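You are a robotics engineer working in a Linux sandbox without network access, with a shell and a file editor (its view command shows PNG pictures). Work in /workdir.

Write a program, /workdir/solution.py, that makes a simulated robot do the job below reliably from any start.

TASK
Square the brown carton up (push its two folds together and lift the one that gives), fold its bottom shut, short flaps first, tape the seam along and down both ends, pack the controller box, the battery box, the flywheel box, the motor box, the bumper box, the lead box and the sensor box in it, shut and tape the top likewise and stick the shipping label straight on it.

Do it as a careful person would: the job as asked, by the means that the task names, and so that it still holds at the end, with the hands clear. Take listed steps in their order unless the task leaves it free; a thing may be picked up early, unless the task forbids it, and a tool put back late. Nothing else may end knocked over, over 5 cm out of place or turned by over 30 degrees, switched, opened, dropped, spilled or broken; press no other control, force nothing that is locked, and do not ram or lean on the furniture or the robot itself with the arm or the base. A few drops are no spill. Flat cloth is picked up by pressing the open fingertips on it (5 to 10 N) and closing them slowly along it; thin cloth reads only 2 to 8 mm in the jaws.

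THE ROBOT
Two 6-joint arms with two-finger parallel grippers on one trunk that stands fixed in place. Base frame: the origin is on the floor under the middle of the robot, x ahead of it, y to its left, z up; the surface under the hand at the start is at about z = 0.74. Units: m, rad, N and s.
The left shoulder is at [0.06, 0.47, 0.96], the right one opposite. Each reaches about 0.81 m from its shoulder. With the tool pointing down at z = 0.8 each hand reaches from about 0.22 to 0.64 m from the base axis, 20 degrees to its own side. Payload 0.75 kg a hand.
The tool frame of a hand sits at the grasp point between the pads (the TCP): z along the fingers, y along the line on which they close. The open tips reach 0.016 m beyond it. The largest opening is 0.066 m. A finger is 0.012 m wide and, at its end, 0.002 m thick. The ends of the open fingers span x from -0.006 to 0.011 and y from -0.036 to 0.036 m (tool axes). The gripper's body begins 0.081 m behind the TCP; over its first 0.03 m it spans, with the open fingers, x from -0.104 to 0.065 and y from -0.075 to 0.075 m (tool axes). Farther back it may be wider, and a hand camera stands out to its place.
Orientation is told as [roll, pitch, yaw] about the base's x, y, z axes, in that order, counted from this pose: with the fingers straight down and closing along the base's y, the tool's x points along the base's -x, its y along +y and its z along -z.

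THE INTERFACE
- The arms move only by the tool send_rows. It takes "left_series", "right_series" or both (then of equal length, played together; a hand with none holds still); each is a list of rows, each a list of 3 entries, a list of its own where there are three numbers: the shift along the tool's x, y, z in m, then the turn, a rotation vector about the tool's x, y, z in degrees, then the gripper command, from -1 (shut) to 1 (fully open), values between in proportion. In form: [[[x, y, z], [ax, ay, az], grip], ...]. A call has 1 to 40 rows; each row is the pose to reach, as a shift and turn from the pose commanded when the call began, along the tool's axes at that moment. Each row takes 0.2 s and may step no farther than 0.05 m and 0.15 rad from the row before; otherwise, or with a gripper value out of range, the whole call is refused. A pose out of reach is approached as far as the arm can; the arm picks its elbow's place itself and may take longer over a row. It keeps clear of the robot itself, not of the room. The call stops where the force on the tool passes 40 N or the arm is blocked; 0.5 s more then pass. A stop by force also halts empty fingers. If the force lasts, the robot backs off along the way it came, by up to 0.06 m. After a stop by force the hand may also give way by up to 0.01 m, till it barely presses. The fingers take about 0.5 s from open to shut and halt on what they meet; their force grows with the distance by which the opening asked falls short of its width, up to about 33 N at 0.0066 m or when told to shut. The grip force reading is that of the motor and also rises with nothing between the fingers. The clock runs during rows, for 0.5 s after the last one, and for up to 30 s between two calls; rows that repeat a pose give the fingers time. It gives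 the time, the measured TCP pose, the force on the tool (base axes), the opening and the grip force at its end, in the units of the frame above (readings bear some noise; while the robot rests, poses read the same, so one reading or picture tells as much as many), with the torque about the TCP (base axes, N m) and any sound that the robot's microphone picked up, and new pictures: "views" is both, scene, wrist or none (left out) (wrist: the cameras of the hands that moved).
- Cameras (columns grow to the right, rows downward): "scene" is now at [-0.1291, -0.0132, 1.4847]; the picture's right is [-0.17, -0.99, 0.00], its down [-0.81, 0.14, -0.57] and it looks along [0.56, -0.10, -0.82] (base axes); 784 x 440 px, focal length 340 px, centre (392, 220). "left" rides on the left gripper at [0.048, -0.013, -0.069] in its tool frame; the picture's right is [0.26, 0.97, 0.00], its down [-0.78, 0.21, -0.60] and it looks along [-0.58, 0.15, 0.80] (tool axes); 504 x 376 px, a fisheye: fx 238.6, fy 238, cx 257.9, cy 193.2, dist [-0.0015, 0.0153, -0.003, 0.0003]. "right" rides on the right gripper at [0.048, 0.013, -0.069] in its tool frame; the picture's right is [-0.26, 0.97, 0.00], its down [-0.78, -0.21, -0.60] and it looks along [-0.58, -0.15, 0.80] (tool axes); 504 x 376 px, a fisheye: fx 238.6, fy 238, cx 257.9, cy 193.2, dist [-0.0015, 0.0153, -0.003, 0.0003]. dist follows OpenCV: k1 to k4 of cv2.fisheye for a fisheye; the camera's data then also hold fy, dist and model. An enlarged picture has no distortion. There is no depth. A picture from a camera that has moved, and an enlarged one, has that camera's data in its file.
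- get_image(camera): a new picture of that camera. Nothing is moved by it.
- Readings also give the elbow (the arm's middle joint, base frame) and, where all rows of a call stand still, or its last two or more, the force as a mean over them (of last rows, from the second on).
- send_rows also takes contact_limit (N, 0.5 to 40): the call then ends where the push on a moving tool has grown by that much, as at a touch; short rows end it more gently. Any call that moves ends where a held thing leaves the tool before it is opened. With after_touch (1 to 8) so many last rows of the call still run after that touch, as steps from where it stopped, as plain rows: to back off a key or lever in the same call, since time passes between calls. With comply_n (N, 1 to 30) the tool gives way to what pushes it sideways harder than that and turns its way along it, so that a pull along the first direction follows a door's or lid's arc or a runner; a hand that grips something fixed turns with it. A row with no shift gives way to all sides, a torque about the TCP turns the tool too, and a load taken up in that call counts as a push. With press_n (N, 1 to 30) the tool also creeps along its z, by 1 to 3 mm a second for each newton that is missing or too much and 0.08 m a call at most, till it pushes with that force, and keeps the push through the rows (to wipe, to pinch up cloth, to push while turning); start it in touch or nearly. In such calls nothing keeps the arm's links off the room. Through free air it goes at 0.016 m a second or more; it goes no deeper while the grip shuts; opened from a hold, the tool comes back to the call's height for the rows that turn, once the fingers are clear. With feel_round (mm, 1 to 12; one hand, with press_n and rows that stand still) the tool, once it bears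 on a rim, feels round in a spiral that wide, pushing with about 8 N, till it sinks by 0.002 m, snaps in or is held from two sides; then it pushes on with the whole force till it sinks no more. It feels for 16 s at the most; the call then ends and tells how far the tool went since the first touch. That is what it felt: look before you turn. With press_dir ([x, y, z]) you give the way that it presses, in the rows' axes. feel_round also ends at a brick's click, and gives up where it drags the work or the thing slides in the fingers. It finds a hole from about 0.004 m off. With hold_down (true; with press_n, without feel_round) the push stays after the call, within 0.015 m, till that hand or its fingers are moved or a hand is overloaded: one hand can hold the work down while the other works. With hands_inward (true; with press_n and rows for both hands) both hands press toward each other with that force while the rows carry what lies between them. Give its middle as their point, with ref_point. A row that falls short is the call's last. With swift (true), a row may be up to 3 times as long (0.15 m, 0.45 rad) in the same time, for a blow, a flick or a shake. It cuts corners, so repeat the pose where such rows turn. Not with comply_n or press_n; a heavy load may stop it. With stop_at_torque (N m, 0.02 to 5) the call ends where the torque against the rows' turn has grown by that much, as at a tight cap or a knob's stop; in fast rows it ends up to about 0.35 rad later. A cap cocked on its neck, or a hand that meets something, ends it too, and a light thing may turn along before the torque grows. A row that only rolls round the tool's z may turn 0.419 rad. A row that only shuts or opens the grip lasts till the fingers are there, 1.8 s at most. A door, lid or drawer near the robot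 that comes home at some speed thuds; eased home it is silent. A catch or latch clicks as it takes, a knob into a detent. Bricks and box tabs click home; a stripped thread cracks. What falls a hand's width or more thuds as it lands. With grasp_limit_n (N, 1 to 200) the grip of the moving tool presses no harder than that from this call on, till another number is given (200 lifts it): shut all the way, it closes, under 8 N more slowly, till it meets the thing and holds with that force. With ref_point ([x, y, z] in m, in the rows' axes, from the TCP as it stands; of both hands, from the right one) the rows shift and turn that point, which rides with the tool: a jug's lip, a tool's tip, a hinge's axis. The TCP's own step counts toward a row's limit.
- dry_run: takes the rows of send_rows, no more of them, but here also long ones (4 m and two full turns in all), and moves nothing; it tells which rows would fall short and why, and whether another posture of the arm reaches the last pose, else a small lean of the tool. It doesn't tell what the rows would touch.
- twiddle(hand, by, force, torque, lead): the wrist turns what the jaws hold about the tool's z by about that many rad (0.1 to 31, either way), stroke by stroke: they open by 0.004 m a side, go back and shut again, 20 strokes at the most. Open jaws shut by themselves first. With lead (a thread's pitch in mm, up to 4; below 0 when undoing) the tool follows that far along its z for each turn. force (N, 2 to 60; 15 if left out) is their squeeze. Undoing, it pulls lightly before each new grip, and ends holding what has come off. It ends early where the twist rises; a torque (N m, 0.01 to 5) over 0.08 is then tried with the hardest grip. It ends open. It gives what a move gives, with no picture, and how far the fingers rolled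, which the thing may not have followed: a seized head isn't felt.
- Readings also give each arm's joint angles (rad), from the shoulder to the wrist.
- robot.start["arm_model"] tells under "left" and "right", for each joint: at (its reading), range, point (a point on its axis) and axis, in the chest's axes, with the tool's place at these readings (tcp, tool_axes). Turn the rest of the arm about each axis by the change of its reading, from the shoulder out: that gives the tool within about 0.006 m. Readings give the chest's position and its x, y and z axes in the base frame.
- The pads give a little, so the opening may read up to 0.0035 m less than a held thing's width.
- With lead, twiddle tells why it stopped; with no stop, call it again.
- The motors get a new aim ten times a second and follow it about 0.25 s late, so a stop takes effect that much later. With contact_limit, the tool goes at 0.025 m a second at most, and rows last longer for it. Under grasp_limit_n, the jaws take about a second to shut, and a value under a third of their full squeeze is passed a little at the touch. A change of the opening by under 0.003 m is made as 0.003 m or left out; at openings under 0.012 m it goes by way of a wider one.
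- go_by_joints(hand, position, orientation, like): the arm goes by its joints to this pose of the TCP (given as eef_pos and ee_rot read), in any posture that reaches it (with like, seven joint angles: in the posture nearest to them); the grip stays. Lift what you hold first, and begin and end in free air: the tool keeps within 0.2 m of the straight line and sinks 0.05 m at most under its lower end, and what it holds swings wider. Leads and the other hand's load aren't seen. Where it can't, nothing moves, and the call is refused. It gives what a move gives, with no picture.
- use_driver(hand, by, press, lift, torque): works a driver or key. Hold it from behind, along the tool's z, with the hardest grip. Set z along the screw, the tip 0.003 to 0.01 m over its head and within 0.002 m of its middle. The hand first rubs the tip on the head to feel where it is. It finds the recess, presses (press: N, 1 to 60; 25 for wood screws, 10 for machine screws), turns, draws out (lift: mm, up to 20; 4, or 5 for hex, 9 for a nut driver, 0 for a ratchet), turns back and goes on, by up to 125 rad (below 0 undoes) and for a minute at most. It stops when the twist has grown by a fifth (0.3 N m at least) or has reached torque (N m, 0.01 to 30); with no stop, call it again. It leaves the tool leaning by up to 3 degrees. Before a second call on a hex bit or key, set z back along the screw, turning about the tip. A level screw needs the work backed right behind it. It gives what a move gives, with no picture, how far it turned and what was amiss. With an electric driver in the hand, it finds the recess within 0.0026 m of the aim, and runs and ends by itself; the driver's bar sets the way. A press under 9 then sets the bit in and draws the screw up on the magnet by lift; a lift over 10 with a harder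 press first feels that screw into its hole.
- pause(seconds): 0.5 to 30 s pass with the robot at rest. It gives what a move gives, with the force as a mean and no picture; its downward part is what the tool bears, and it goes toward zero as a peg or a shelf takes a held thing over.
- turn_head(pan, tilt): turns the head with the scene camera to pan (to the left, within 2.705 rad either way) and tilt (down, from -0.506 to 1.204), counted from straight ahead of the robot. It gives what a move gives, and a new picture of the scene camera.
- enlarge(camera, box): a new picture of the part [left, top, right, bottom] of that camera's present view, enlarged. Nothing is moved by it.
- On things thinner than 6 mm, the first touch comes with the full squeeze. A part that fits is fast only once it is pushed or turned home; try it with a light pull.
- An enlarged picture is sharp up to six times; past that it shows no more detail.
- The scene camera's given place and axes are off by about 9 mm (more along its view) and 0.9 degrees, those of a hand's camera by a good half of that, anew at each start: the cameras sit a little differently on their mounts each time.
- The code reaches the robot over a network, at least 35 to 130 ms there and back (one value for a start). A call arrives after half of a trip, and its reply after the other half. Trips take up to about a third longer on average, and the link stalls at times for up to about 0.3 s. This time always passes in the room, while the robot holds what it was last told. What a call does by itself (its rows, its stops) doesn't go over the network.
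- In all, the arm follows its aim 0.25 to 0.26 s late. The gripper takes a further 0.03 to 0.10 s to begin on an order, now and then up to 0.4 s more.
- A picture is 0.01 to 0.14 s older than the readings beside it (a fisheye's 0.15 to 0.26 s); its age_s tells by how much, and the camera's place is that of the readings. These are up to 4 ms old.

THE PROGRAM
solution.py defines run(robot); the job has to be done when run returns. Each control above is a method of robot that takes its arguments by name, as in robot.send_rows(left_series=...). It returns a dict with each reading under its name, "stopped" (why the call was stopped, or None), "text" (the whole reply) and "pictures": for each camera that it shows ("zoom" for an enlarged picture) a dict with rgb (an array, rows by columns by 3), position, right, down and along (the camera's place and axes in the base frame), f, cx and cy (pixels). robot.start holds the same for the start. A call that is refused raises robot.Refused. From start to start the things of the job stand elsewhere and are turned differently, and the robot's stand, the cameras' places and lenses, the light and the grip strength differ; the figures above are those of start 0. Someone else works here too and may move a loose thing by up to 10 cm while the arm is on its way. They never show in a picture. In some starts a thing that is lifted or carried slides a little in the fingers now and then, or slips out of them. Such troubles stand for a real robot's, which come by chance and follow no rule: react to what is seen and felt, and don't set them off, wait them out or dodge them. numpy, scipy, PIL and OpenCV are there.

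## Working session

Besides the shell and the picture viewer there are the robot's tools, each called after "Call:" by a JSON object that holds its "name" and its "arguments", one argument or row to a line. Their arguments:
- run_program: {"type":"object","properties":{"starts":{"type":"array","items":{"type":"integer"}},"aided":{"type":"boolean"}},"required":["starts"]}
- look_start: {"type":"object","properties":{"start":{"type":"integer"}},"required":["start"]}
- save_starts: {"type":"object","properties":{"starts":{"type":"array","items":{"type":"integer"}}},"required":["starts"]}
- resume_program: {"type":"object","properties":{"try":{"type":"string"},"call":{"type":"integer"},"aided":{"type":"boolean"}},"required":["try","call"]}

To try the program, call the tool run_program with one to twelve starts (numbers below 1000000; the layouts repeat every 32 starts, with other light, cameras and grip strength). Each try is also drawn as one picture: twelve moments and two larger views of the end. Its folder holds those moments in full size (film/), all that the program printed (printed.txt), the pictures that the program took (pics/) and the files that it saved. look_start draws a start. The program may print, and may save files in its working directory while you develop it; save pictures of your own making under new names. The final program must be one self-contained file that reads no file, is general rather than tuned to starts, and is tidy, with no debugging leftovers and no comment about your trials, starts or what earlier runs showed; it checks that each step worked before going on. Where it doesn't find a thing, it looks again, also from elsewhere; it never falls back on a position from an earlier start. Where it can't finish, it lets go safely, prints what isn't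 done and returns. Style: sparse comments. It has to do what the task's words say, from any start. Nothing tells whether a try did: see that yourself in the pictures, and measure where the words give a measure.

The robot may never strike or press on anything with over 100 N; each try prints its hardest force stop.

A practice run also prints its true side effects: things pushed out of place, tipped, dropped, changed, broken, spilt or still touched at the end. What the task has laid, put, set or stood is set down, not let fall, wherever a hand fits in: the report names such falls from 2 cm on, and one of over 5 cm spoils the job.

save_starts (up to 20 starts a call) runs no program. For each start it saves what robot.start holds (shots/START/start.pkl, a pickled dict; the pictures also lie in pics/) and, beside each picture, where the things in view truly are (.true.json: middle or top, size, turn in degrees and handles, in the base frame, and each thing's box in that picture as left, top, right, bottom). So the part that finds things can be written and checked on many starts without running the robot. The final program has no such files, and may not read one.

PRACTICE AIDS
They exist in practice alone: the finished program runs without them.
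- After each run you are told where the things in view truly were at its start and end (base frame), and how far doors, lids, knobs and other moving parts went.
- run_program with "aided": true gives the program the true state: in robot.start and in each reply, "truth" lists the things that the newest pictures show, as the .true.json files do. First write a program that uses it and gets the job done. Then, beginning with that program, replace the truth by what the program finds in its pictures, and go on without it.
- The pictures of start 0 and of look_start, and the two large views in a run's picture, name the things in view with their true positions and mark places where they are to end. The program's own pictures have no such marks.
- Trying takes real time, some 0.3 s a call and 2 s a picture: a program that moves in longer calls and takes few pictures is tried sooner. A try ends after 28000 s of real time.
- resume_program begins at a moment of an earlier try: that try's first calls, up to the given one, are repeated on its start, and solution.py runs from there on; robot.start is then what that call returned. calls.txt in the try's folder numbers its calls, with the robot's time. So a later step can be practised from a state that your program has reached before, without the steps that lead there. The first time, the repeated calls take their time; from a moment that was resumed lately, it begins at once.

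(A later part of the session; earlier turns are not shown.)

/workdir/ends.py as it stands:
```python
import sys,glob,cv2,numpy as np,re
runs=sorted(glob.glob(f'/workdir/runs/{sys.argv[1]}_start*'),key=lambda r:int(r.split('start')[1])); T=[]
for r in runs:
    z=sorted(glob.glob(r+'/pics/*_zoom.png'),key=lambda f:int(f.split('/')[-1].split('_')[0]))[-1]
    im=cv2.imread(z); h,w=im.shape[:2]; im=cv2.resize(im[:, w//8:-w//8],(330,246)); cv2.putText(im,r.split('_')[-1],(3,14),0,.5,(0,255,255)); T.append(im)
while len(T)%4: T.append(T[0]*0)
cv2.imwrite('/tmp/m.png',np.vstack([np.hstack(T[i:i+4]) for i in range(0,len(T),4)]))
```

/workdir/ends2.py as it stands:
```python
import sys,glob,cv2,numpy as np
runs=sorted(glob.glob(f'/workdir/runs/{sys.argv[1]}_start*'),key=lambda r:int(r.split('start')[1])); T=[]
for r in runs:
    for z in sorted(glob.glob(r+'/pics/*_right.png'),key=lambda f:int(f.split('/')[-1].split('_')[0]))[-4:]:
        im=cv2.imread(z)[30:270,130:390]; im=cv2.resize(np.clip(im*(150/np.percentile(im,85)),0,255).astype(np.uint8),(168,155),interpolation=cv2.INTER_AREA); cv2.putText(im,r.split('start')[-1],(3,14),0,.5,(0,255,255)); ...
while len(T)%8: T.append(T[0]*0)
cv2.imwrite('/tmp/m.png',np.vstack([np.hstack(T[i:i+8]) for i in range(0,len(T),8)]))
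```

Call:
{"name": "run_program", "arguments": {
  "starts": [101,102,103,104,105,106,107,108,109,122]
}}

```text
start 101: the program ran to its end; ended at 2031 s after 1002 calls; force stops 0; side effects: none; picture: runs/147_start101/film.png
truly, at the start (base frame, m): brown carton middle [0.444, -0.026, 0.742], turned -93.0 degrees; controller box middle [0.422, 0.144, 0.752], turned 4.0 degrees; brown carton inside top [0.4, -0.024, 0.828], turned -93.0 degrees; battery box middle [0.543, 0.163, 0.756], turned -16.0 degrees; flywheel box middle [0.648, 0.226, 0.75], turned -107.0 degrees; motor box middle [0.421, 0.22, 0.759], turned -165.0 degrees; bumper box middle [0.522, 0.311, 0.754], turned 112.0 degrees; lead box middle [0.65, -0.101, 0.753], turned -80.0 degrees; sensor box middle [0.352, 0.254, 0.751], turned 93.0 degrees; shipping label middle [0.653, -0.381, 0.815], turned -88.0 degrees; brown carton left bottom flap middle [0.356, 0.013, 0.749], turned to 0.0 degrees (shut 90.0, open 0.0); brown carton left wall middle [0.446, 0.009, 0.749], turned to 2.0 degrees (shut 90.0, open 0.0); brown carton front bottom flap middle [0.351, -0.022, 0.742], turned to 0.0 degrees (shut 90.0, open 0.0); brown carton back bottom flap middle [0.343, -0.191, 0.752], turned to 0.0 degrees (shut 90.0, open 0.0); brown carton left top flap middle [0.536, 0.005, 0.749], turned to 0.0 degrees (shut 90.0, open 0.0); brown carton back wall middle [0.437, -0.195, 0.752], turned to 178.0 degrees (shut 90.0, open 0.0)
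truly, at the end (base frame, m): brown carton middle [0.447, 0.011, 0.792], turned -63.0 degrees; controller box middle [0.329, 0.043, 0.759], turned 119.0 degrees; brown carton inside top [0.37, -0.029, 0.748], turned -63.0 degrees; battery box middle [0.329, 0.038, 0.787], turned 117.0 degrees; flywheel box middle [0.367, -0.028, 0.753], turned 27.0 degrees; motor box middle [0.368, -0.029, 0.782], turned 118.0 degrees; bumper box middle [0.405, -0.096, 0.761], turned 118.0 degrees; lead box middle [0.404, -0.098, 0.788], turned 117.0 degrees; sensor box middle [0.368, -0.032, 0.812], turned -152.0 degrees; shipping label middle [0.404, -0.007, 0.845], turned 28.0 degrees; red tape gun middle [0.425, -0.445, 0.769], turned 16.0 degrees
truly, parts that move: brown carton left bottom flap turns from 90 (shut) to 0 (open) degrees: 0 at the start, -0.6 to 153.7 on the way, 89.7 at the end; brown carton left wall turns from 90 (shut) to 0 (open) degrees: 2 at the start, 2 to 92.3 on the way, 92 at the end; brown carton front bottom flap turns from 90 (shut) to 0 (open) degrees: 0 at the start, 0 to 90.4 on the way, 90 at the end; brown carton back bottom flap turns from 90 (shut) to 0 (open) degrees: 0 at the start, -0.4 to 90.4 on the way, 90 at the end; brown carton left top flap turns from 90 (shut) to 0 (open) degrees: 0 at the start, -0.3 to 107.8 on the way, 89.9 at the end; brown carton back wall turns from 90 (shut) to 0 (open) degrees: 178 at the start, 45 to 178 on the way, 88 at the end; brown carton front top flap turns from 90 (shut) to 0 (open) degrees: 0 at the start, -0.4 to 90.3 on the way, 90.2 at the end; brown carton right bottom flap turns from 90 (shut) to 0 (open) degrees: -0 at the start, -1.7 to 154.5 on the way, 89.7 at the end
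The carton is packed, taped and labelled.

start 102: the program ran to its end; ended at 1982 s after 921 calls; force stops 0; side effects: none; picture: runs/147_start102/film.png
truly, at the start (base frame, m): brown carton middle [0.44, 0.01, 0.742], turned -97.0 degrees; controller box middle [0.433, 0.253, 0.752], turned -36.0 degrees; brown carton inside top [0.395, 0.016, 0.828], turned -97.0 degrees; battery box middle [0.346, 0.374, 0.756], turned -58.0 degrees; flywheel box middle [0.463, 0.428, 0.75], turned 15.0 degrees; motor box middle [0.335, 0.206, 0.759], turned -43.0 degrees; bumper box middle [0.635, 0.118, 0.754], turned 131.0 degrees; lead box middle [0.552, 0.308, 0.753], turned 155.0 degrees; sensor box middle [0.557, 0.212, 0.751], turned 35.0 degrees; shipping label middle [0.72, -0.287, 0.815], turned -95.0 degrees; brown carton back bottom flap middle [0.325, -0.146, 0.752], turned to 0.0 degrees (shut 90.0, open 0.0); brown carton front bottom flap middle [0.347, 0.022, 0.742], turned to 0.0 degrees (shut 90.0, open 0.0); brown carton left bottom flap middle [0.355, 0.056, 0.749], turned to 0.0 degrees (shut 90.0, open 0.0); brown carton back wall middle [0.418, -0.158, 0.752], turned to 178.0 degrees (shut 90.0, open 0.0); brown carton left wall middle [0.444, 0.045, 0.749], turned to 2.0 degrees (shut 90.0, open 0.0); brown carton back top flap middle [0.511, -0.17, 0.752], turned to 0.0 degrees (shut 90.0, open 0.0)
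truly, at the end (base frame, m): brown carton middle [0.49, 0.007, 0.792], turned -64.0 degrees; controller box middle [0.379, 0.034, 0.759], turned 115.0 degrees; brown carton inside top [0.412, -0.031, 0.748], turned -64.0 degrees; battery box middle [0.377, 0.034, 0.787], turned 115.0 degrees; flywheel box middle [0.412, -0.034, 0.753], turned 115.0 degrees; motor box middle [0.413, -0.033, 0.782], turned -64.0 degrees; bumper box middle [0.445, -0.099, 0.761], turned 116.0 degrees; lead box middle [0.446, -0.104, 0.788], turned 117.0 degrees; sensor box middle [0.413, -0.035, 0.812], turned -154.0 degrees; shipping label middle [0.448, -0.011, 0.845], turned 26.0 degrees; red tape gun middle [0.488, -0.4, 0.769], turned -1.0 degrees
truly, parts that move: brown carton back bottom flap turns from 90 (shut) to 0 (open) degrees: 0 at the start, -1.5 to 90.3 on the way, 90 at the end; brown carton front bottom flap turns from 90 (shut) to 0 (open) degrees: 0 at the start, -1.5 to 90.4 on the way, 90 at the end; brown carton left bottom flap turns from 90 (shut) to 0 (open) degrees: 0 at the start, -0.8 to 150.8 on the way, 89.7 at the end; brown carton back wall turns from 90 (shut) to 0 (open) degrees: 178 at the start, 45 to 178 on the way, 88.4 at the end; brown carton left wall turns from 90 (shut) to 0 (open) degrees: 2 at the start, 2 to 95 on the way, 91.6 at the end; brown carton back top flap turns from 90 (shut) to 0 (open) degrees: 0 at the start, 0 to 90.3 on the way, 89.9 at the end; brown carton left top flap turns from 90 (shut) to 0 (open) degrees: 0 at the start, -0.4 to 104 on the way, 89.9 at the end; brown carton front top flap turns from 90 (shut) to 0 (open) degrees: 0 at the start, 0 to 90.3 on the way, 90.2 at the end
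The carton is packed, taped and labelled.

start 103: the program ran to its end; ended at 2371 s after 1143 calls; force stops 1, the hardest at 40 N; side effects: none; picture: runs/147_start103/film.png
truly, at the start (base frame, m): brown carton middle [0.467, 0.045, 0.742], turned -90.0 degrees; controller box middle [0.527, 0.411, 0.752], turned 75.0 degrees; brown carton inside top [0.422, 0.045, 0.828], turned -90.0 degrees; battery box middle [0.318, 0.339, 0.756], turned -111.0 degrees; flywheel box middle [0.687, 0.157, 0.75], turned -78.0 degrees; motor box middle [0.431, 0.338, 0.759], turned -42.0 degrees; bumper box middle [0.568, 0.209, 0.754], turned 19.0 degrees; lead box middle [0.658, -0.143, 0.753], turned -175.0 degrees; sensor box middle [0.439, 0.256, 0.751], turned -141.0 degrees; shipping label middle [0.717, -0.24, 0.815], turned -90.0 degrees; brown carton back bottom flap middle [0.373, -0.125, 0.752], turned to 0.0 degrees (shut 90.0, open 0.0); brown carton front bottom flap middle [0.373, 0.045, 0.742], turned to 0.0 degrees (shut 90.0, open 0.0); brown carton left bottom flap middle [0.377, 0.08, 0.749], turned to 0.0 degrees (shut 90.0, open 0.0); brown carton back wall middle [0.467, -0.125, 0.752], turned to 178.0 degrees (shut 90.0, open 0.0); brown carton left wall middle [0.467, 0.08, 0.749], turned to 2.0 degrees (shut 90.0, open 0.0); brown carton left top flap middle [0.557, 0.08, 0.749], turned to 0.0 degrees (shut 90.0, open 0.0)
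truly, at the end (base frame, m): brown carton middle [0.483, 0.007, 0.792], turned -62.0 degrees; controller box middle [0.371, 0.034, 0.759], turned -63.0 degrees; brown carton inside top [0.407, -0.033, 0.748], turned -62.0 degrees; battery box middle [0.37, 0.03, 0.787], turned -63.0 degrees; flywheel box middle [0.403, -0.036, 0.753], turned -63.0 degrees; motor box middle [0.405, -0.036, 0.782], turned 118.0 degrees; bumper box middle [0.439, -0.099, 0.761], turned -64.0 degrees; lead box middle [0.442, -0.101, 0.788], turned -62.0 degrees; sensor box middle [0.406, -0.035, 0.812], turned 28.0 degrees; shipping label middle [0.437, -0.011, 0.845], turned 29.0 degrees; red tape gun middle [0.484, -0.354, 0.769], turned 7.0 degrees
truly, parts that move: brown carton back bottom flap turns from 90 (shut) to 0 (open) degrees: 0 at the start, 0 to 90.3 on the way, 90 at the end; brown carton front bottom flap turns from 90 (shut) to 0 (open) degrees: 0 at the start, -0.1 to 90.4 on the way, 90 at the end; brown carton left bottom flap turns from 90 (shut) to 0 (open) degrees: 0 at the start, -0.9 to 151.5 on the way, 89.7 at the end; brown carton back wall turns from 90 (shut) to 0 (open) degrees: 178 at the start, 45 to 178 on the way, 88.1 at the end; brown carton left wall turns from 90 (shut) to 0 (open) degrees: 2 at the start, 2 to 97.7 on the way, 91.9 at the end; brown carton left top flap turns from 90 (shut) to 0 (open) degrees: 0 at the start, -0.4 to 107.2 on the way, 90 at the end; brown carton back top flap turns from 90 (shut) to 0 (open) degrees: 0 at the start, -1 to 90.3 on the way, 89.9 at the end; brown carton right bottom flap turns from 90 (shut) to 0 (open) degrees: -0 at the start, -0.3 to 153.7 on the way, 89.7 at the end
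The carton is packed, taped and labelled.

start 104: the program ran to its end; ended at 2136 s after 1047 calls; force stops 0; side effects: none; picture: runs/147_start104/film.png
truly, at the start (base frame, m): brown carton middle [0.365, -0.118, 0.742], turned -72.0 degrees; controller box middle [0.596, -0.043, 0.752], turned 27.0 degrees; brown carton inside top [0.323, -0.132, 0.828], turned -72.0 degrees; battery box middle [0.331, 0.246, 0.756], turned 76.0 degrees; flywheel box middle [0.443, 0.294, 0.75], turned 127.0 degrees; motor box middle [0.373, 0.143, 0.759], turned 74.0 degrees; bumper box middle [0.573, 0.184, 0.754], turned -94.0 degrees; lead box middle [0.538, 0.058, 0.753], turned -88.0 degrees; sensor box middle [0.618, 0.277, 0.751], turned 21.0 degrees; shipping label middle [0.748, -0.349, 0.815], turned -96.0 degrees; brown carton back wall middle [0.419, -0.279, 0.752], turned to 178.0 degrees (shut 90.0, open 0.0); brown carton back top flap middle [0.508, -0.25, 0.752], turned to 0.0 degrees (shut 90.0, open 0.0); brown carton back bottom flap middle [0.33, -0.309, 0.752], turned to 0.0 degrees (shut 90.0, open 0.0); brown carton left top flap middle [0.439, -0.056, 0.749], turned to 0.0 degrees (shut 90.0, open 0.0); brown carton left wall middle [0.354, -0.085, 0.749], turned to 2.0 degrees (shut 90.0, open 0.0); brown carton front top flap middle [0.454, -0.088, 0.742], turned to 0.0 degrees (shut 90.0, open 0.0)
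truly, at the end (base frame, m): brown carton middle [0.457, 0.001, 0.792], turned -64.0 degrees; controller box middle [0.344, 0.028, 0.759], turned -64.0 degrees; brown carton inside top [0.379, -0.037, 0.748], turned -64.0 degrees; battery box middle [0.344, 0.026, 0.787], turned -63.0 degrees; flywheel box middle [0.378, -0.039, 0.753], turned -65.0 degrees; motor box middle [0.379, -0.04, 0.782], turned 116.0 degrees; lead box middle [0.412, -0.105, 0.788], turned 116.0 degrees; sensor box middle [0.378, -0.038, 0.812], turned -154.0 degrees; shipping label middle [0.413, -0.016, 0.845], turned 25.0 degrees; red tape gun middle [0.512, -0.538, 0.769], turned -1.0 degrees
truly, parts that move: brown carton back wall turns from 90 (shut) to 0 (open) degrees: 178 at the start, 45 to 178 on the way, 88.1 at the end; brown carton back top flap turns from 90 (shut) to 0 (open) degrees: 0 at the start, -0.9 to 90.3 on the way, 89.9 at the end; brown carton back bottom flap turns from 90 (shut) to 0 (open) degrees: 0 at the start, -0.1 to 90.5 on the way, 90 at the end; brown carton left top flap turns from 90 (shut) to 0 (open) degrees: 0 at the start, -0.8 to 105.6 on the way, 90 at the end; brown carton left wall turns from 90 (shut) to 0 (open) degrees: 2 at the start, 2 to 93.5 on the way, 91.9 at the end; brown carton front top flap turns from 90 (shut) to 0 (open) degrees: 0 at the start, -0.2 to 90.3 on the way, 90.2 at the end; brown carton front bottom flap turns from 90 (shut) to 0 (open) degrees: 0 at the start, 0 to 90.6 on the way, 90 at the end; brown carton left bottom flap turns from 90 (shut) to 0 (open) degrees: 0 at the start, -1.6 to 153.5 on the way, 89.7 at the end
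The carton is packed, taped and labelled.

start 105: the program ran to its end; ended at 2100 s after 1037 calls; force stops 2, the hardest at 40 N; side effects: none; picture: runs/147_start105/film.png
truly, at the start (base frame, m): brown carton middle [0.319, 0.164, 0.742], turned -85.0 degrees; controller box middle [0.518, 0.5, 0.752], turned 121.0 degrees; brown carton inside top [0.274, 0.159, 0.828], turned -85.0 degrees; battery box middle [0.389, 0.356, 0.756], turned 129.0 degrees; flywheel box middle [0.526, 0.343, 0.75], turned -22.0 degrees; motor box middle [0.411, 0.508, 0.759], turned -99.0 degrees; bumper box middle [0.552, 0.252, 0.754], turned 54.0 degrees; lead box middle [0.531, 0.135, 0.753], turned -45.0 degrees; sensor box middle [0.287, 0.433, 0.751], turned 73.0 degrees; shipping label middle [0.706, -0.189, 0.815], turned -83.0 degrees; brown carton back bottom flap middle [0.241, -0.014, 0.752], turned to 0.0 degrees (shut 90.0, open 0.0); brown carton back wall middle [0.335, -0.005, 0.752], turned to 178.0 degrees (shut 90.0, open 0.0); brown carton back top flap middle [0.428, 0.003, 0.752], turned to 0.0 degrees (shut 90.0, open 0.0); brown carton front bottom flap middle [0.225, 0.155, 0.742], turned to 0.0 degrees (shut 90.0, open 0.0); brown carton left bottom flap middle [0.226, 0.19, 0.749], turned to 0.0 degrees (shut 90.0, open 0.0); brown carton left wall middle [0.315, 0.199, 0.749], turned to 2.0 degrees (shut 90.0, open 0.0)
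truly, at the end (base frame, m): brown carton middle [0.451, 0.006, 0.792], turned -63.0 degrees; controller box middle [0.335, 0.03, 0.759], turned 118.0 degrees; brown carton inside top [0.374, -0.034, 0.748], turned -63.0 degrees; battery box middle [0.336, 0.031, 0.787], turned -64.0 degrees; flywheel box middle [0.369, -0.034, 0.753], turned 117.0 degrees; motor box middle [0.37, -0.037, 0.782], turned 27.0 degrees; bumper box middle [0.404, -0.098, 0.761], turned -61.0 degrees; lead box middle [0.408, -0.103, 0.788], turned -62.0 degrees; sensor box middle [0.373, -0.036, 0.812], turned -152.0 degrees; shipping label middle [0.406, -0.013, 0.845], turned 27.0 degrees; red tape gun middle [0.46, -0.332, 0.769], turned -12.0 degrees
truly, parts that move: brown carton back bottom flap turns from 90 (shut) to 0 (open) degrees: 0 at the start, -0.4 to 90.4 on the way, 90 at the end; brown carton back wall turns from 90 (shut) to 0 (open) degrees: 178 at the start, 45 to 178 on the way, 87.9 at the end; brown carton back top flap turns from 90 (shut) to 0 (open) degrees: 0 at the start, -1.5 to 90.3 on the way, 90 at the end; brown carton front bottom flap turns from 90 (shut) to 0 (open) degrees: 0 at the start, 0 to 90.4 on the way, 90 at the end; brown carton left bottom flap turns from 90 (shut) to 0 (open) degrees: 0 at the start, -1.6 to 153.5 on the way, 89.7 at the end; brown carton left wall turns from 90 (shut) to 0 (open) degrees: 2 at the start, 2 to 94.9 on the way, 92.1 at the end; brown carton left top flap turns from 90 (shut) to 0 (open) degrees: 0 at the start, -1.2 to 106.5 on the way, 90 at the end; brown carton front top flap turns from 90 (shut) to 0 (open) degrees: 0 at the start, 0 to 90.3 on the way, 90.3 at the end
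The carton is packed, taped and labelled.

start 106: the program ran to its end; ended at 2082 s after 1030 calls; force stops 0; side effects: none; picture: runs/147_start106/film.png
truly, at the start (base frame, m): brown carton middle [0.348, -0.097, 0.742], turned -88.0 degrees; controller box middle [0.331, 0.225, 0.752], turned 4.0 degrees; brown carton inside top [0.303, -0.098, 0.828], turned -88.0 degrees; battery box middle [0.578, 0.265, 0.756], turned -28.0 degrees; flywheel box middle [0.529, 0.17, 0.75], turned 3.0 degrees; motor box middle [0.449, 0.078, 0.759], turned 107.0 degrees; bumper box middle [0.642, 0.117, 0.754], turned -50.0 degrees; lead box middle [0.639, -0.069, 0.753], turned 34.0 degrees; sensor box middle [0.345, 0.116, 0.751], turned 118.0 degrees; shipping label middle [0.708, -0.419, 0.815], turned -99.0 degrees; brown carton back wall middle [0.353, -0.267, 0.752], turned to 178.0 degrees (shut 90.0, open 0.0); brown carton back bottom flap middle [0.259, -0.269, 0.752], turned to 0.0 degrees (shut 90.0, open 0.0); brown carton front bottom flap middle [0.254, -0.1, 0.742], turned to 0.0 degrees (shut 90.0, open 0.0); brown carton left wall middle [0.346, -0.062, 0.749], turned to 2.0 degrees (shut 90.0, open 0.0); brown carton left bottom flap middle [0.257, -0.064, 0.749], turned to 0.0 degrees (shut 90.0, open 0.0); brown carton back top flap middle [0.446, -0.264, 0.752], turned to 0.0 degrees (shut 90.0, open 0.0)
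truly, at the end (base frame, m): brown carton middle [0.456, 0.004, 0.792], turned -64.0 degrees; controller box middle [0.343, 0.034, 0.759], turned -62.0 degrees; brown carton inside top [0.378, -0.035, 0.748], turned -64.0 degrees; battery box middle [0.344, 0.03, 0.787], turned 117.0 degrees; flywheel box middle [0.376, -0.036, 0.753], turned 115.0 degrees; motor box middle [0.378, -0.034, 0.782], turned -153.0 degrees; bumper box middle [0.411, -0.099, 0.761], turned -63.0 degrees; lead box middle [0.409, -0.098, 0.788], turned -64.0 degrees; sensor box middle [0.377, -0.034, 0.812], turned -151.0 degrees; shipping label middle [0.413, -0.014, 0.845], turned 26.0 degrees; red tape gun middle [0.456, -0.513, 0.769], turned -7.0 degrees
truly, parts that move: brown carton back wall turns from 90 (shut) to 0 (open) degrees: 178 at the start, 45 to 178 on the way, 88 at the end; brown carton back bottom flap turns from 90 (shut) to 0 (open) degrees: 0 at the start, -0.2 to 90.4 on the way, 90 at the end; brown carton front bottom flap turns from 90 (shut) to 0 (open) degrees: 0 at the start, 0 to 90.4 on the way, 90 at the end; brown carton left wall turns from 90 (shut) to 0 (open) degrees: 2 at the start, 2 to 95.3 on the way, 92 at the end; brown carton left bottom flap turns from 90 (shut) to 0 (open) degrees: 0 at the start, -0.5 to 154.2 on the way, 89.7 at the end; brown carton back top flap turns from 90 (shut) to 0 (open) degrees: 0 at the start, -0.5 to 90.3 on the way, 90 at the end; brown carton left top flap turns from 90 (shut) to 0 (open) degrees: 0 at the start, -0.6 to 101.5 on the way, 89.9 at the end; brown carton front top flap turns from 90 (shut) to 0 (open) degrees: 0 at the start, -0.6 to 90.3 on the way, 90.2 at the end
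The carton is packed, taped and labelled.

start 107: the program ran to its end; ended at 2010 s after 1019 calls; force stops 0; side effects: none; picture: runs/147_start107/film.png
truly, at the start (base frame, m): controller box middle [0.618, 0.136, 0.752], turned -88.0 degrees; brown carton inside top [0.372, -0.005, 0.828], turned -90.0 degrees; battery box middle [0.414, 0.182, 0.756], turned -91.0 degrees; flywheel box middle [0.65, 0.247, 0.75], turned -83.0 degrees; motor box middle [0.296, 0.331, 0.759], turned 24.0 degrees; bumper box middle [0.417, 0.359, 0.754], turned -29.0 degrees; lead box middle [0.632, -0.101, 0.753], turned 69.0 degrees; sensor box middle [0.54, 0.175, 0.751], turned -18.0 degrees; shipping label middle [0.667, -0.29, 0.815], turned -90.0 degrees; brown carton back bottom flap middle [0.323, -0.175, 0.752], turned to 0.0 degrees (shut 90.0, open 0.0); brown carton back wall middle [0.417, -0.175, 0.752], turned to 178.0 degrees (shut 90.0, open 0.0); brown carton front bottom flap middle [0.323, -0.005, 0.742], turned to 0.0 degrees (shut 90.0, open 0.0); brown carton left bottom flap middle [0.327, 0.03, 0.749], turned to 0.0 degrees (shut 90.0, open 0.0); brown carton left wall middle [0.417, 0.03, 0.749], turned to 2.0 degrees (shut 90.0, open 0.0); brown carton back top flap middle [0.511, -0.175, 0.752], turned to 0.0 degrees (shut 90.0, open 0.0); brown carton front top flap middle [0.511, -0.005, 0.742], turned to 0.0 degrees (shut 90.0, open 0.0)
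truly, at the end (base frame, m): brown carton middle [0.448, 0.001, 0.792], turned -65.0 degrees; controller box middle [0.339, 0.034, 0.759], turned 115.0 degrees; brown carton inside top [0.369, -0.036, 0.748], turned -65.0 degrees; battery box middle [0.341, 0.032, 0.787], turned 115.0 degrees; flywheel box middle [0.37, -0.039, 0.753], turned -65.0 degrees; motor box middle [0.369, -0.036, 0.782], turned 115.0 degrees; bumper box middle [0.403, -0.102, 0.761], turned 116.0 degrees; lead box middle [0.403, -0.103, 0.788], turned -65.0 degrees; sensor box middle [0.373, -0.04, 0.812], turned -155.0 degrees; shipping label middle [0.405, -0.01, 0.845], turned 25.0 degrees; red tape gun middle [0.439, -0.403, 0.769], turned 6.0 degrees
truly, parts that move: brown carton back bottom flap turns from 90 (shut) to 0 (open) degrees: 0 at the start, -0.2 to 90.4 on the way, 90 at the end; brown carton back wall turns from 90 (shut) to 0 (open) degrees: 178 at the start, 45 to 178 on the way, 88.4 at the end; brown carton front bottom flap turns from 90 (shut) to 0 (open) degrees: 0 at the start, -0.2 to 90.4 on the way, 90 at the end; brown carton left bottom flap turns from 90 (shut) to 0 (open) degrees: 0 at the start, -0.6 to 154.1 on the way, 89.7 at the end; brown carton left wall turns from 90 (shut) to 0 (open) degrees: 2 at the start, 2 to 135 on the way, 91.6 at the end; brown carton back top flap turns from 90 (shut) to 0 (open) degrees: 0 at the start, -0.7 to 90.3 on the way, 90 at the end; brown carton front top flap turns from 90 (shut) to 0 (open) degrees: 0 at the start, -1.3 to 90.3 on the way, 90.2 at the end; brown carton left top flap turns from 90 (shut) to 0 (open) degrees: 0 at the start, -0.6 to 107.2 on the way, 89.9 at the end
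The carton is packed, taped and labelled.

start 108: the program ran to its end; ended at 1999 s after 1042 calls; force stops 0; side effects: none; picture: runs/147_start108/film.png
truly, at the start (base frame, m): controller box middle [0.389, 0.16, 0.752], turned 178.0 degrees; brown carton inside top [0.303, -0.012, 0.828], turned -89.0 degrees; battery box middle [0.449, 0.338, 0.756], turned 148.0 degrees; flywheel box middle [0.52, 0.179, 0.75], turned -84.0 degrees; motor box middle [0.343, 0.261, 0.759], turned 109.0 degrees; bumper box middle [0.431, 0.246, 0.754], turned -18.0 degrees; lead box middle [0.551, -0.069, 0.753], turned 31.0 degrees; sensor box middle [0.627, 0.172, 0.751], turned -112.0 degrees; shipping label middle [0.668, -0.261, 0.815], turned -90.0 degrees; brown carton left wall middle [0.347, 0.024, 0.749], turned to 2.0 degrees (shut 90.0, open 0.0); brown carton back wall middle [0.35, -0.181, 0.752], turned to 178.0 degrees (shut 90.0, open 0.0); brown carton front bottom flap middle [0.254, -0.013, 0.742], turned to 0.0 degrees (shut 90.0, open 0.0); brown carton left bottom flap middle [0.257, 0.023, 0.749], turned to 0.0 degrees (shut 90.0, open 0.0); brown carton front top flap middle [0.441, -0.01, 0.742], turned to 0.0 degrees (shut 90.0, open 0.0); brown carton back bottom flap middle [0.256, -0.182, 0.752], turned to 0.0 degrees (shut 90.0, open 0.0); brown carton left top flap middle [0.437, 0.025, 0.749], turned to 0.0 degrees (shut 90.0, open 0.0)
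truly, at the end (base frame, m): brown carton middle [0.451, 0.01, 0.792], turned -64.0 degrees; controller box middle [0.341, 0.041, 0.759], turned 117.0 degrees; brown carton inside top [0.373, -0.027, 0.748], turned -64.0 degrees; battery box middle [0.341, 0.035, 0.787], turned -64.0 degrees; flywheel box middle [0.374, -0.03, 0.753], turned 26.0 degrees; motor box middle [0.37, -0.029, 0.782], turned -154.0 degrees; bumper box middle [0.404, -0.091, 0.761], turned 116.0 degrees; lead box middle [0.407, -0.095, 0.788], turned -64.0 degrees; sensor box middle [0.374, -0.028, 0.812], turned 30.0 degrees; shipping label middle [0.409, -0.005, 0.845], turned 26.0 degrees; red tape gun middle [0.421, -0.395, 0.769], turned 20.0 degrees
truly, parts that move: brown carton left wall turns from 90 (shut) to 0 (open) degrees: 2 at the start, 2 to 135 on the way, 91 at the end; brown carton back wall turns from 90 (shut) to 0 (open) degrees: 178 at the start, 45 to 178 on the way, 89 at the end; brown carton front bottom flap turns from 90 (shut) to 0 (open) degrees: 0 at the start, -0.2 to 90.4 on the way, 90 at the end; brown carton left bottom flap turns from 90 (shut) to 0 (open) degrees: 0 at the start, -0.4 to 153.6 on the way, 89.7 at the end; brown carton front top flap turns from 90 (shut) to 0 (open) degrees: 0 at the start, -0.4 to 90.3 on the way, 90.2 at the end; brown carton back bottom flap turns from 90 (shut) to 0 (open) degrees: 0 at the start, -0.1 to 90.4 on the way, 90 at the end; brown carton left top flap turns from 90 (shut) to 0 (open) degrees: 0 at the start, -0.9 to 100.8 on the way, 89.9 at the end; brown carton back top flap turns from 90 (shut) to 0 (open) degrees: 0 at the start, 0 to 90.3 on the way, 90 at the end
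The carton is packed, taped and labelled.

start 109: the program ran to its end; ended at 2014 s after 1041 calls; force stops 0; side effects: none; picture: runs/147_start109/film.png
truly, at the start (base frame, m): controller box middle [0.492, 0.285, 0.752], turned -52.0 degrees; brown carton inside top [0.367, -0.015, 0.828], turned -92.0 degrees; battery box middle [0.52, 0.401, 0.756], turned 84.0 degrees; flywheel box middle [0.668, 0.292, 0.75], turned -14.0 degrees; motor box middle [0.326, 0.254, 0.759], turned 17.0 degrees; bumper box middle [0.554, 0.158, 0.754], turned 18.0 degrees; lead box middle [0.659, 0.194, 0.753], turned 79.0 degrees; sensor box middle [0.359, 0.386, 0.751], turned 63.0 degrees; shipping label middle [0.741, -0.263, 0.815], turned -118.0 degrees; brown carton front bottom flap middle [0.318, -0.013, 0.742], turned to 0.0 degrees (shut 90.0, open 0.0); brown carton left bottom flap middle [0.323, 0.022, 0.749], turned to 0.0 degrees (shut 90.0, open 0.0); brown carton back bottom flap middle [0.312, -0.183, 0.752], turned to 0.0 degrees (shut 90.0, open 0.0); brown carton left wall middle [0.413, 0.018, 0.749], turned to 2.0 degrees (shut 90.0, open 0.0); brown carton back wall middle [0.406, -0.186, 0.752], turned to 178.0 degrees (shut 90.0, open 0.0); brown carton left top flap middle [0.503, 0.015, 0.749], turned to 0.0 degrees (shut 90.0, open 0.0); brown carton front top flap middle [0.505, -0.02, 0.742], turned to 0.0 degrees (shut 90.0, open 0.0)
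truly, at the end (base frame, m): brown carton middle [0.486, 0.008, 0.792], turned -63.0 degrees; controller box middle [0.372, 0.038, 0.759], turned 117.0 degrees; brown carton inside top [0.409, -0.032, 0.748], turned -63.0 degrees; battery box middle [0.374, 0.035, 0.787], turned 116.0 degrees; flywheel box middle [0.405, -0.03, 0.753], turned 117.0 degrees; motor box middle [0.409, -0.03, 0.782], turned -152.0 degrees; bumper box middle [0.438, -0.093, 0.761], turned 117.0 degrees; lead box middle [0.444, -0.101, 0.788], turned -63.0 degrees; sensor box middle [0.406, -0.034, 0.812], turned -153.0 degrees; shipping label middle [0.439, -0.009, 0.845], turned 26.0 degrees; red tape gun middle [0.489, -0.44, 0.769], turned -9.0 degrees
truly, parts that move: brown carton front bottom flap turns from 90 (shut) to 0 (open) degrees: 0 at the start, -0.5 to 90.4 on the way, 90 at the end; brown carton left bottom flap turns from 90 (shut) to 0 (open) degrees: 0 at the start, -0.3 to 153.2 on the way, 89.7 at the end; brown carton back bottom flap turns from 90 (shut) to 0 (open) degrees: 0 at the start, -0.7 to 90.4 on the way, 90 at the end; brown carton left wall turns from 90 (shut) to 0 (open) degrees: 2 at the start, 2 to 95.3 on the way, 91.9 at the end; brown carton back wall turns from 90 (shut) to 0 (open) degrees: 178 at the start, 45 to 178 on the way, 88.1 at the end; brown carton left top flap turns from 90 (shut) to 0 (open) degrees: 0 at the start, -0.6 to 110.4 on the way, 89.9 at the end; brown carton front top flap turns from 90 (shut) to 0 (open) degrees: 0 at the start, -0.2 to 90.3 on the way, 90.2 at the end; brown carton right bottom flap turns from 90 (shut) to 0 (open) degrees: -0 at the start, -0 to 154.3 on the way, 89.7 at the end
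The carton is packed, taped and labelled.

start 122: the program ran to its end; ended at 2047 s after 994 calls; force stops 0; side effects: none; picture: runs/147_start122/film.png
truly, at the start (base frame, m): brown carton middle [0.354, 0.021, 0.742], turned -85.0 degrees; controller box middle [0.487, 0.222, 0.752], turned -86.0 degrees; brown carton inside top [0.31, 0.017, 0.828], turned -85.0 degrees; battery box middle [0.536, 0.445, 0.756], turned 109.0 degrees; flywheel box middle [0.588, -0.041, 0.75], turned -57.0 degrees; motor box middle [0.334, 0.335, 0.759], turned 46.0 degrees; bumper box middle [0.353, 0.248, 0.754], turned -108.0 degrees; lead box middle [0.587, 0.11, 0.753], turned 27.0 degrees; sensor box middle [0.611, 0.297, 0.751], turned -77.0 degrees; shipping label middle [0.73, -0.216, 0.815], turned -94.0 degrees; brown carton left wall middle [0.351, 0.056, 0.749], turned to 2.0 degrees (shut 90.0, open 0.0); brown carton back wall middle [0.368, -0.149, 0.752], turned to 178.0 degrees (shut 90.0, open 0.0); brown carton front bottom flap middle [0.261, 0.013, 0.742], turned to 0.0 degrees (shut 90.0, open 0.0); brown carton left bottom flap middle [0.262, 0.049, 0.749], turned to 0.0 degrees (shut 90.0, open 0.0); brown carton front top flap middle [0.448, 0.028, 0.742], turned to 0.0 degrees (shut 90.0, open 0.0); brown carton back bottom flap middle [0.274, -0.156, 0.752], turned to 0.0 degrees (shut 90.0, open 0.0)
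truly, at the end (base frame, m): brown carton middle [0.446, 0.007, 0.792], turned -64.0 degrees; controller box middle [0.331, 0.037, 0.759], turned 118.0 degrees; brown carton inside top [0.368, -0.031, 0.748], turned -64.0 degrees; battery box middle [0.334, 0.033, 0.787], turned -63.0 degrees; flywheel box middle [0.368, -0.031, 0.753], turned -154.0 degrees; motor box middle [0.368, -0.032, 0.782], turned -153.0 degrees; bumper box middle [0.402, -0.1, 0.761], turned -61.0 degrees; lead box middle [0.4, -0.099, 0.788], turned 116.0 degrees; sensor box middle [0.368, -0.036, 0.812], turned 27.0 degrees; shipping label middle [0.401, -0.009, 0.845], turned 26.0 degrees; red tape gun middle [0.491, -0.337, 0.769], turned 19.0 degrees
truly, parts that move: brown carton left wall turns from 90 (shut) to 0 (open) degrees: 2 at the start, 2 to 135 on the way, 91.9 at the end; brown carton back wall turns from 90 (shut) to 0 (open) degrees: 178 at the start, 45 to 178 on the way, 88.1 at the end; brown carton front bottom flap turns from 90 (shut) to 0 (open) degrees: 0 at the start, -0.1 to 90.4 on the way, 90 at the end; brown carton left bottom flap turns from 90 (shut) to 0 (open) degrees: 0 at the start, 0 to 153.5 on the way, 89.7 at the end; brown carton front top flap turns from 90 (shut) to 0 (open) degrees: 0 at the start, -1 to 90.3 on the way, 90.1 at the end; brown carton back bottom flap turns from 90 (shut) to 0 (open) degrees: 0 at the start, 0 to 90.4 on the way, 90 at the end; brown carton left top flap turns from 90 (shut) to 0 (open) degrees: 0 at the start, -0.4 to 102.8 on the way, 89.9 at the end; brown carton back top flap turns from 90 (shut) to 0 (open) degrees: 0 at the start, -1 to 90.3 on the way, 89.9 at the end
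The carton is packed, taped and labelled.
```

```bash
cd /workdir && cp solution.py old/final_0812.py && cp -r src old/src_147 && python3 ends.py 147 && cp /tmp/m.png /tmp/m1.png && python3 ends2.py 147 && cp /tmp/m.png /tmp/m2.png
```

```text
(no output)
```

View /tmp/m1.png

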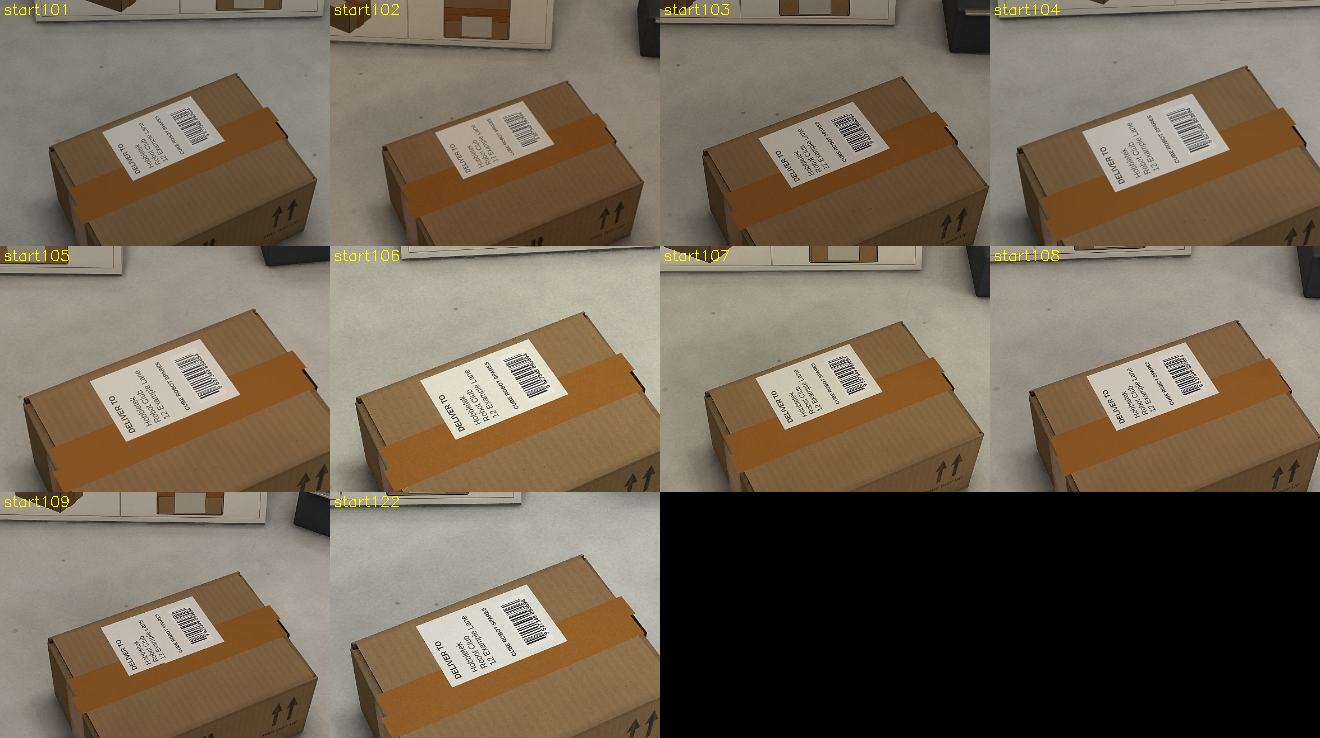

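View /tmp/m2.png

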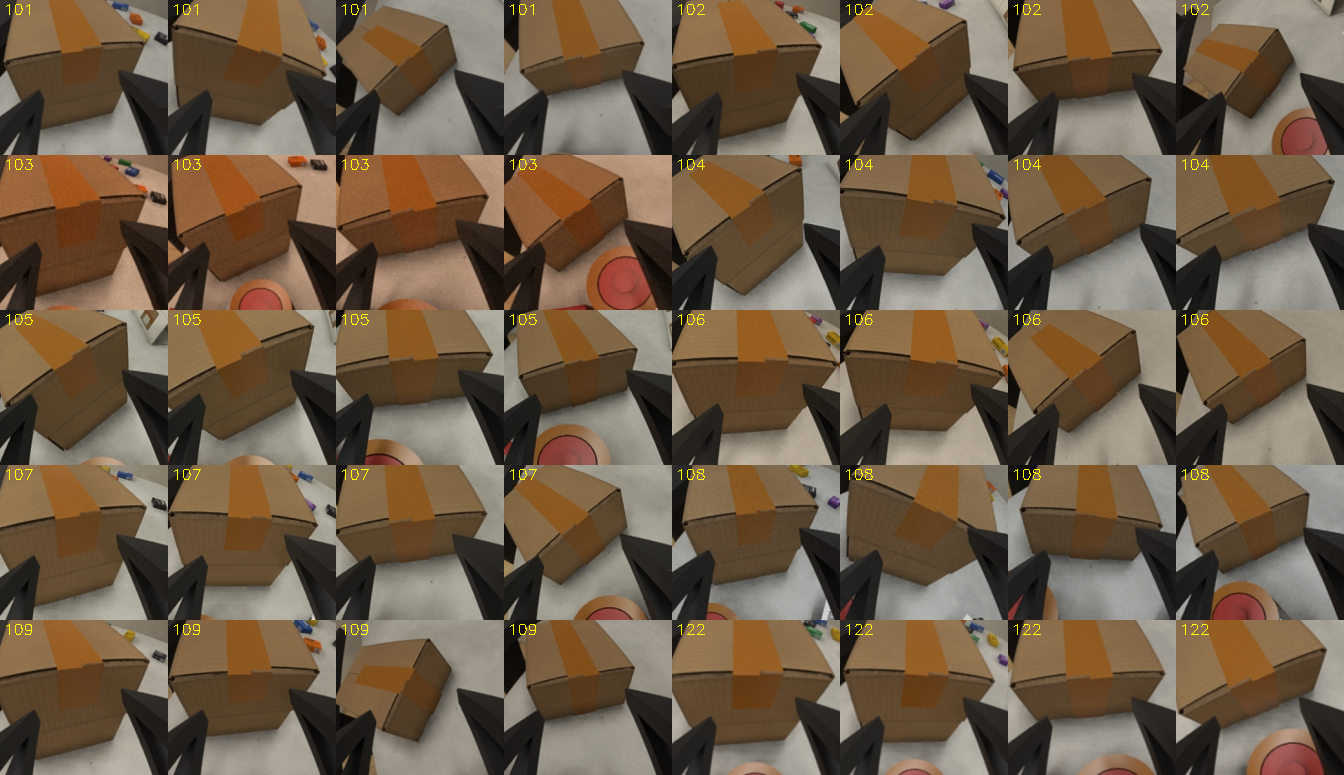

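```bash
cd /workdir && for s in 103 105; do echo == $s; grep -v "s send_rows$\|s enlarge$\|s go_by_joints$\|s pause$\|s get_image$\|s turn_head$\|s dry_run$" runs/147_start$s/calls.txt | head; cat runs/147_start$s/printed.txt; done; grep -n "def play" -A62 src/core.py
```

```text
== 103
The carton is packed, taped and labelled.
== 105
The carton is packed, taped and labelled.
311:    def play(self, tracks, **options):
312-        """Sends each hand's list of (joint angles, opening, push) as rows; False if the robot stopped short."""
313-        rows, self.heard = {h: [] for h in tracks}, []
314-        before = {h: self.arm[h].sent for h in tracks}
315-        for step in zip(*tracks.values()):
316-            after = {h: self.arm[h].command(q, push) for h, (q, _, push) in zip(tracks, step)}
317-            n = max(self.rows_needed(h, before[h], after[h], 0.045, 0.135, 1) for h in tracks)
318-            for h, (_, gap, _) in zip(tracks, step):
319-                rows[h] += [(q, gap) for q in np.linspace(before[h], after[h], n + 1)[1:]]
320-            before = after
321-        for i in range(0, len(rows[next(iter(rows))]), 40):
322-            series = {}
323-            for h in tracks:
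324-                arm, part = self.arm[h], rows[h][i:i + 40]
325-                p0, R0 = fk(h, arm.sent)[:2]
326-                p, R = fk(h, np.array([q for q, _ in part]))[:2]
327-                series[h + "_series"] = [[a.tolist(), b.tolist(), float(np.clip(2 * gap / OPEN - 1, -1, 1))] for a, b, (_, gap)
328-                                         in zip((p - p0) @ R0, np.degrees(logm(R0.T @ R)), part)]
329-                arm.sent, arm.gap = part[-1]
330-            self.last = self.robot.send_rows(**series, **options)
331-            self.heard += re.findall(r"\w+", self.last["text"])
332-            astray = any(np.abs(self.joints(h) - self.arm[h].sent).max() > 0.7 for h in tracks)
333-            if self.last["stopped"] or astray or "out of reach" in self.last["text"]:
334-                for h in HANDS if self.last["stopped"] else tracks:
335-                    self.arm[h].lose(self.joints(h))
336-                return False
337-        return True
338-
339-    @staticmethod
340-    def rows_needed(h, qa, qb, shift, turn, samples=12):
341-        p, R = fk(h, np.linspace(qa, qb, samples + 1))[:2]
342-        angles = np.arccos(np.clip((np.einsum("nij,nij->n", R[1:], R[:-1]) - 1) / 2, -1, 1))
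343-        return max(1, int(np.ceil(samples * max(norm(np.diff(p, axis=0)).max() / shift, angles.max() / turn))))
344-
345-    def move(self, left=None, right=None, shift=0.02, turn=0.08, **options):
346-        """Straight lines through poses; lists for both hands are of equal length and run together."""
347-        paths = {h: w if isinstance(w, list) else [w] for h, w in zip(HANDS, (left, right)) if w is not None}
348-        dense = {h: [self.aim(h)] for h in paths}
349-        for leg in zip(*paths.values()):
350-            n = max(steps_between(dense[h][-1], to, shift, turn) for h, to in zip(paths, leg))
351-            for h, to in zip(paths, leg):
352-                dense[h] += between(dense[h][-1], to, n)
353-        tracks = {}
354-        for h, path in dense.items():
355-            Q = self.arm[h].track(path[1:], self.arm[h].want)
356-            if margin(Q).min() < -0.02:
357-                raise Failed(f"the {h} hand cannot reach {np.round(path[-1].p, 3)}")
358-            tracks[h] = [(q, a.gap, a.push) for q, a in zip(Q, path[1:])]
359-        return self.play(tracks, **options)
360-
361-    def grip(self, rows=1, **gaps):
362-        return self.play({h: [(self.arm[h].want, gap, self.arm[h].push)] * rows for h, gap in gaps.items()})
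363-
364-    def settle(self, *hands, within=0.0015, tries=3):
365-        """In free air: trims the commands until the readings are where they should be."""
366-        for _ in range(tries):
367-            off = [h for h in hands if norm(self.lag(h)) > within or norm(logm(self.pose(h).R.T @ self.aim(h).R)) > 0.015]
368-            if not off:
369-                return
370-            for h in off:
371-                arm = self.arm[h]
372-                error = arm.want - self.joints(h)
373-                back = (error * arm.way < 0) & (np.abs(error) > 0.002)
```

```bash
cd /workdir && grep -n -i "stop" src/dev.py src/core.py | cut -c1-220; grep -l -i "stopped" runs/1[2-4]*/log.txt 2>/dev/null | wc -l; grep -h -i "stopped" runs/1[2-4]*/log.txt | cut -c1-200 | tail -20
```

```text
src/dev.py:21:            if r.get("stopped"): log(f"   #{self.n} {name} STOP {r['stopped'][:120]}")
src/dev.py:23:                if line.strip() and "allow a turn" not in line and "stops so far" not in line and "rip" not in line.replace("grip", "") and "snap" not in line and not line.startswith(("t:", "left_", "right_
src/dev.py:131:STOP = None
src/core.py:312:        """Sends each hand's list of (joint angles, opening, push) as rows; False if the robot stopped short."""
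src/core.py:333:            if self.last["stopped"] or astray or "out of reach" in self.last["text"]:
src/core.py:334:                for h in HANDS if self.last["stopped"] else tracks:
src/core.py:447:        if self.last["stopped"] or np.abs(self.joints(h) - sent).max() > 0.3:
src/core.py:460:            if self.last["stopped"]:
12
   #200 send_rows STOP stopped in row 3 (right hand): the force on the tool passed its limit at 50 N (the readings are from after the stop); th
   #211 send_rows STOP stopped in row 2 (right hand): the force on the tool passed its limit at 48 N (the readings are from after the stop); th
   #248 send_rows STOP stopped in row 6 (left hand): the force on the tool passed its limit at 41 N (the readings are from after the stop); the
   #254 send_rows STOP stopped in row 3 (left hand): the force on the tool passed its limit at 40 N (the readings are from after the stop); the
   #291 send_rows STOP stopped in row 1 (left hand): the force on the tool passed its limit at 44 N (the readings are from after the stop); the
   #323 send_rows STOP stopped in row 1 (left hand): the force on the tool passed its limit at 40 N (the readings are from after the stop); the
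   #355 send_rows STOP stopped in row 1 (left hand): the force on the tool passed its limit at 50 N (the readings are from after the stop); the
   #854 go_by_joints STOP stopped (left hand): the held thing left the tool; the commanded pose is now the measured one
   #239 send_rows STOP stopped in row 8 (left hand): the force on the tool passed its limit at 40 N (the readings are from after the stop); the
   #1027 send_rows STOP stopped in row 5 (right hand): the held thing left the tool; the commanded pose is now the measured one
   #594 send_rows STOP stopped in row 5 (left hand): the held thing left the tool; the commanded pose is now the measured one
   #688 send_rows STOP stopped in row 11 (left hand): the held thing left the tool; the commanded pose is now the measured one
   #832 send_rows STOP stopped in row 12 (right hand): the held thing left the tool; the commanded pose is now the measured one
   #257 send_rows STOP stopped in row 1 (left hand): the force on the tool passed its limit at 40 N (the readings are from after the stop); the
   #575 send_rows STOP stopped in row 5 (left hand): the force on the tool passed its limit at 49 N (the readings are from after the stop); the
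   #519 send_rows STOP stopped in row 1 (left hand): the force on the tool passed its limit at 40 N (the readings are from after the stop); the
   #463 send_rows STOP stopped in row 4 (right hand): the force on the tool passed its limit at 40 N (the readings are from after the stop); th
   #93 send_rows STOP stopped in row 5 (left hand): the held thing left the tool; the commanded pose is now the measured one
   #719 send_rows STOP stopped in row 2 (left hand): the force on the tool passed its limit at 47 N (the readings are from after the stop); the
   #294 send_rows STOP stopped in row 4 (left hand): the force on the tool passed its limit at 41 N (the readings are from after the stop); the
```

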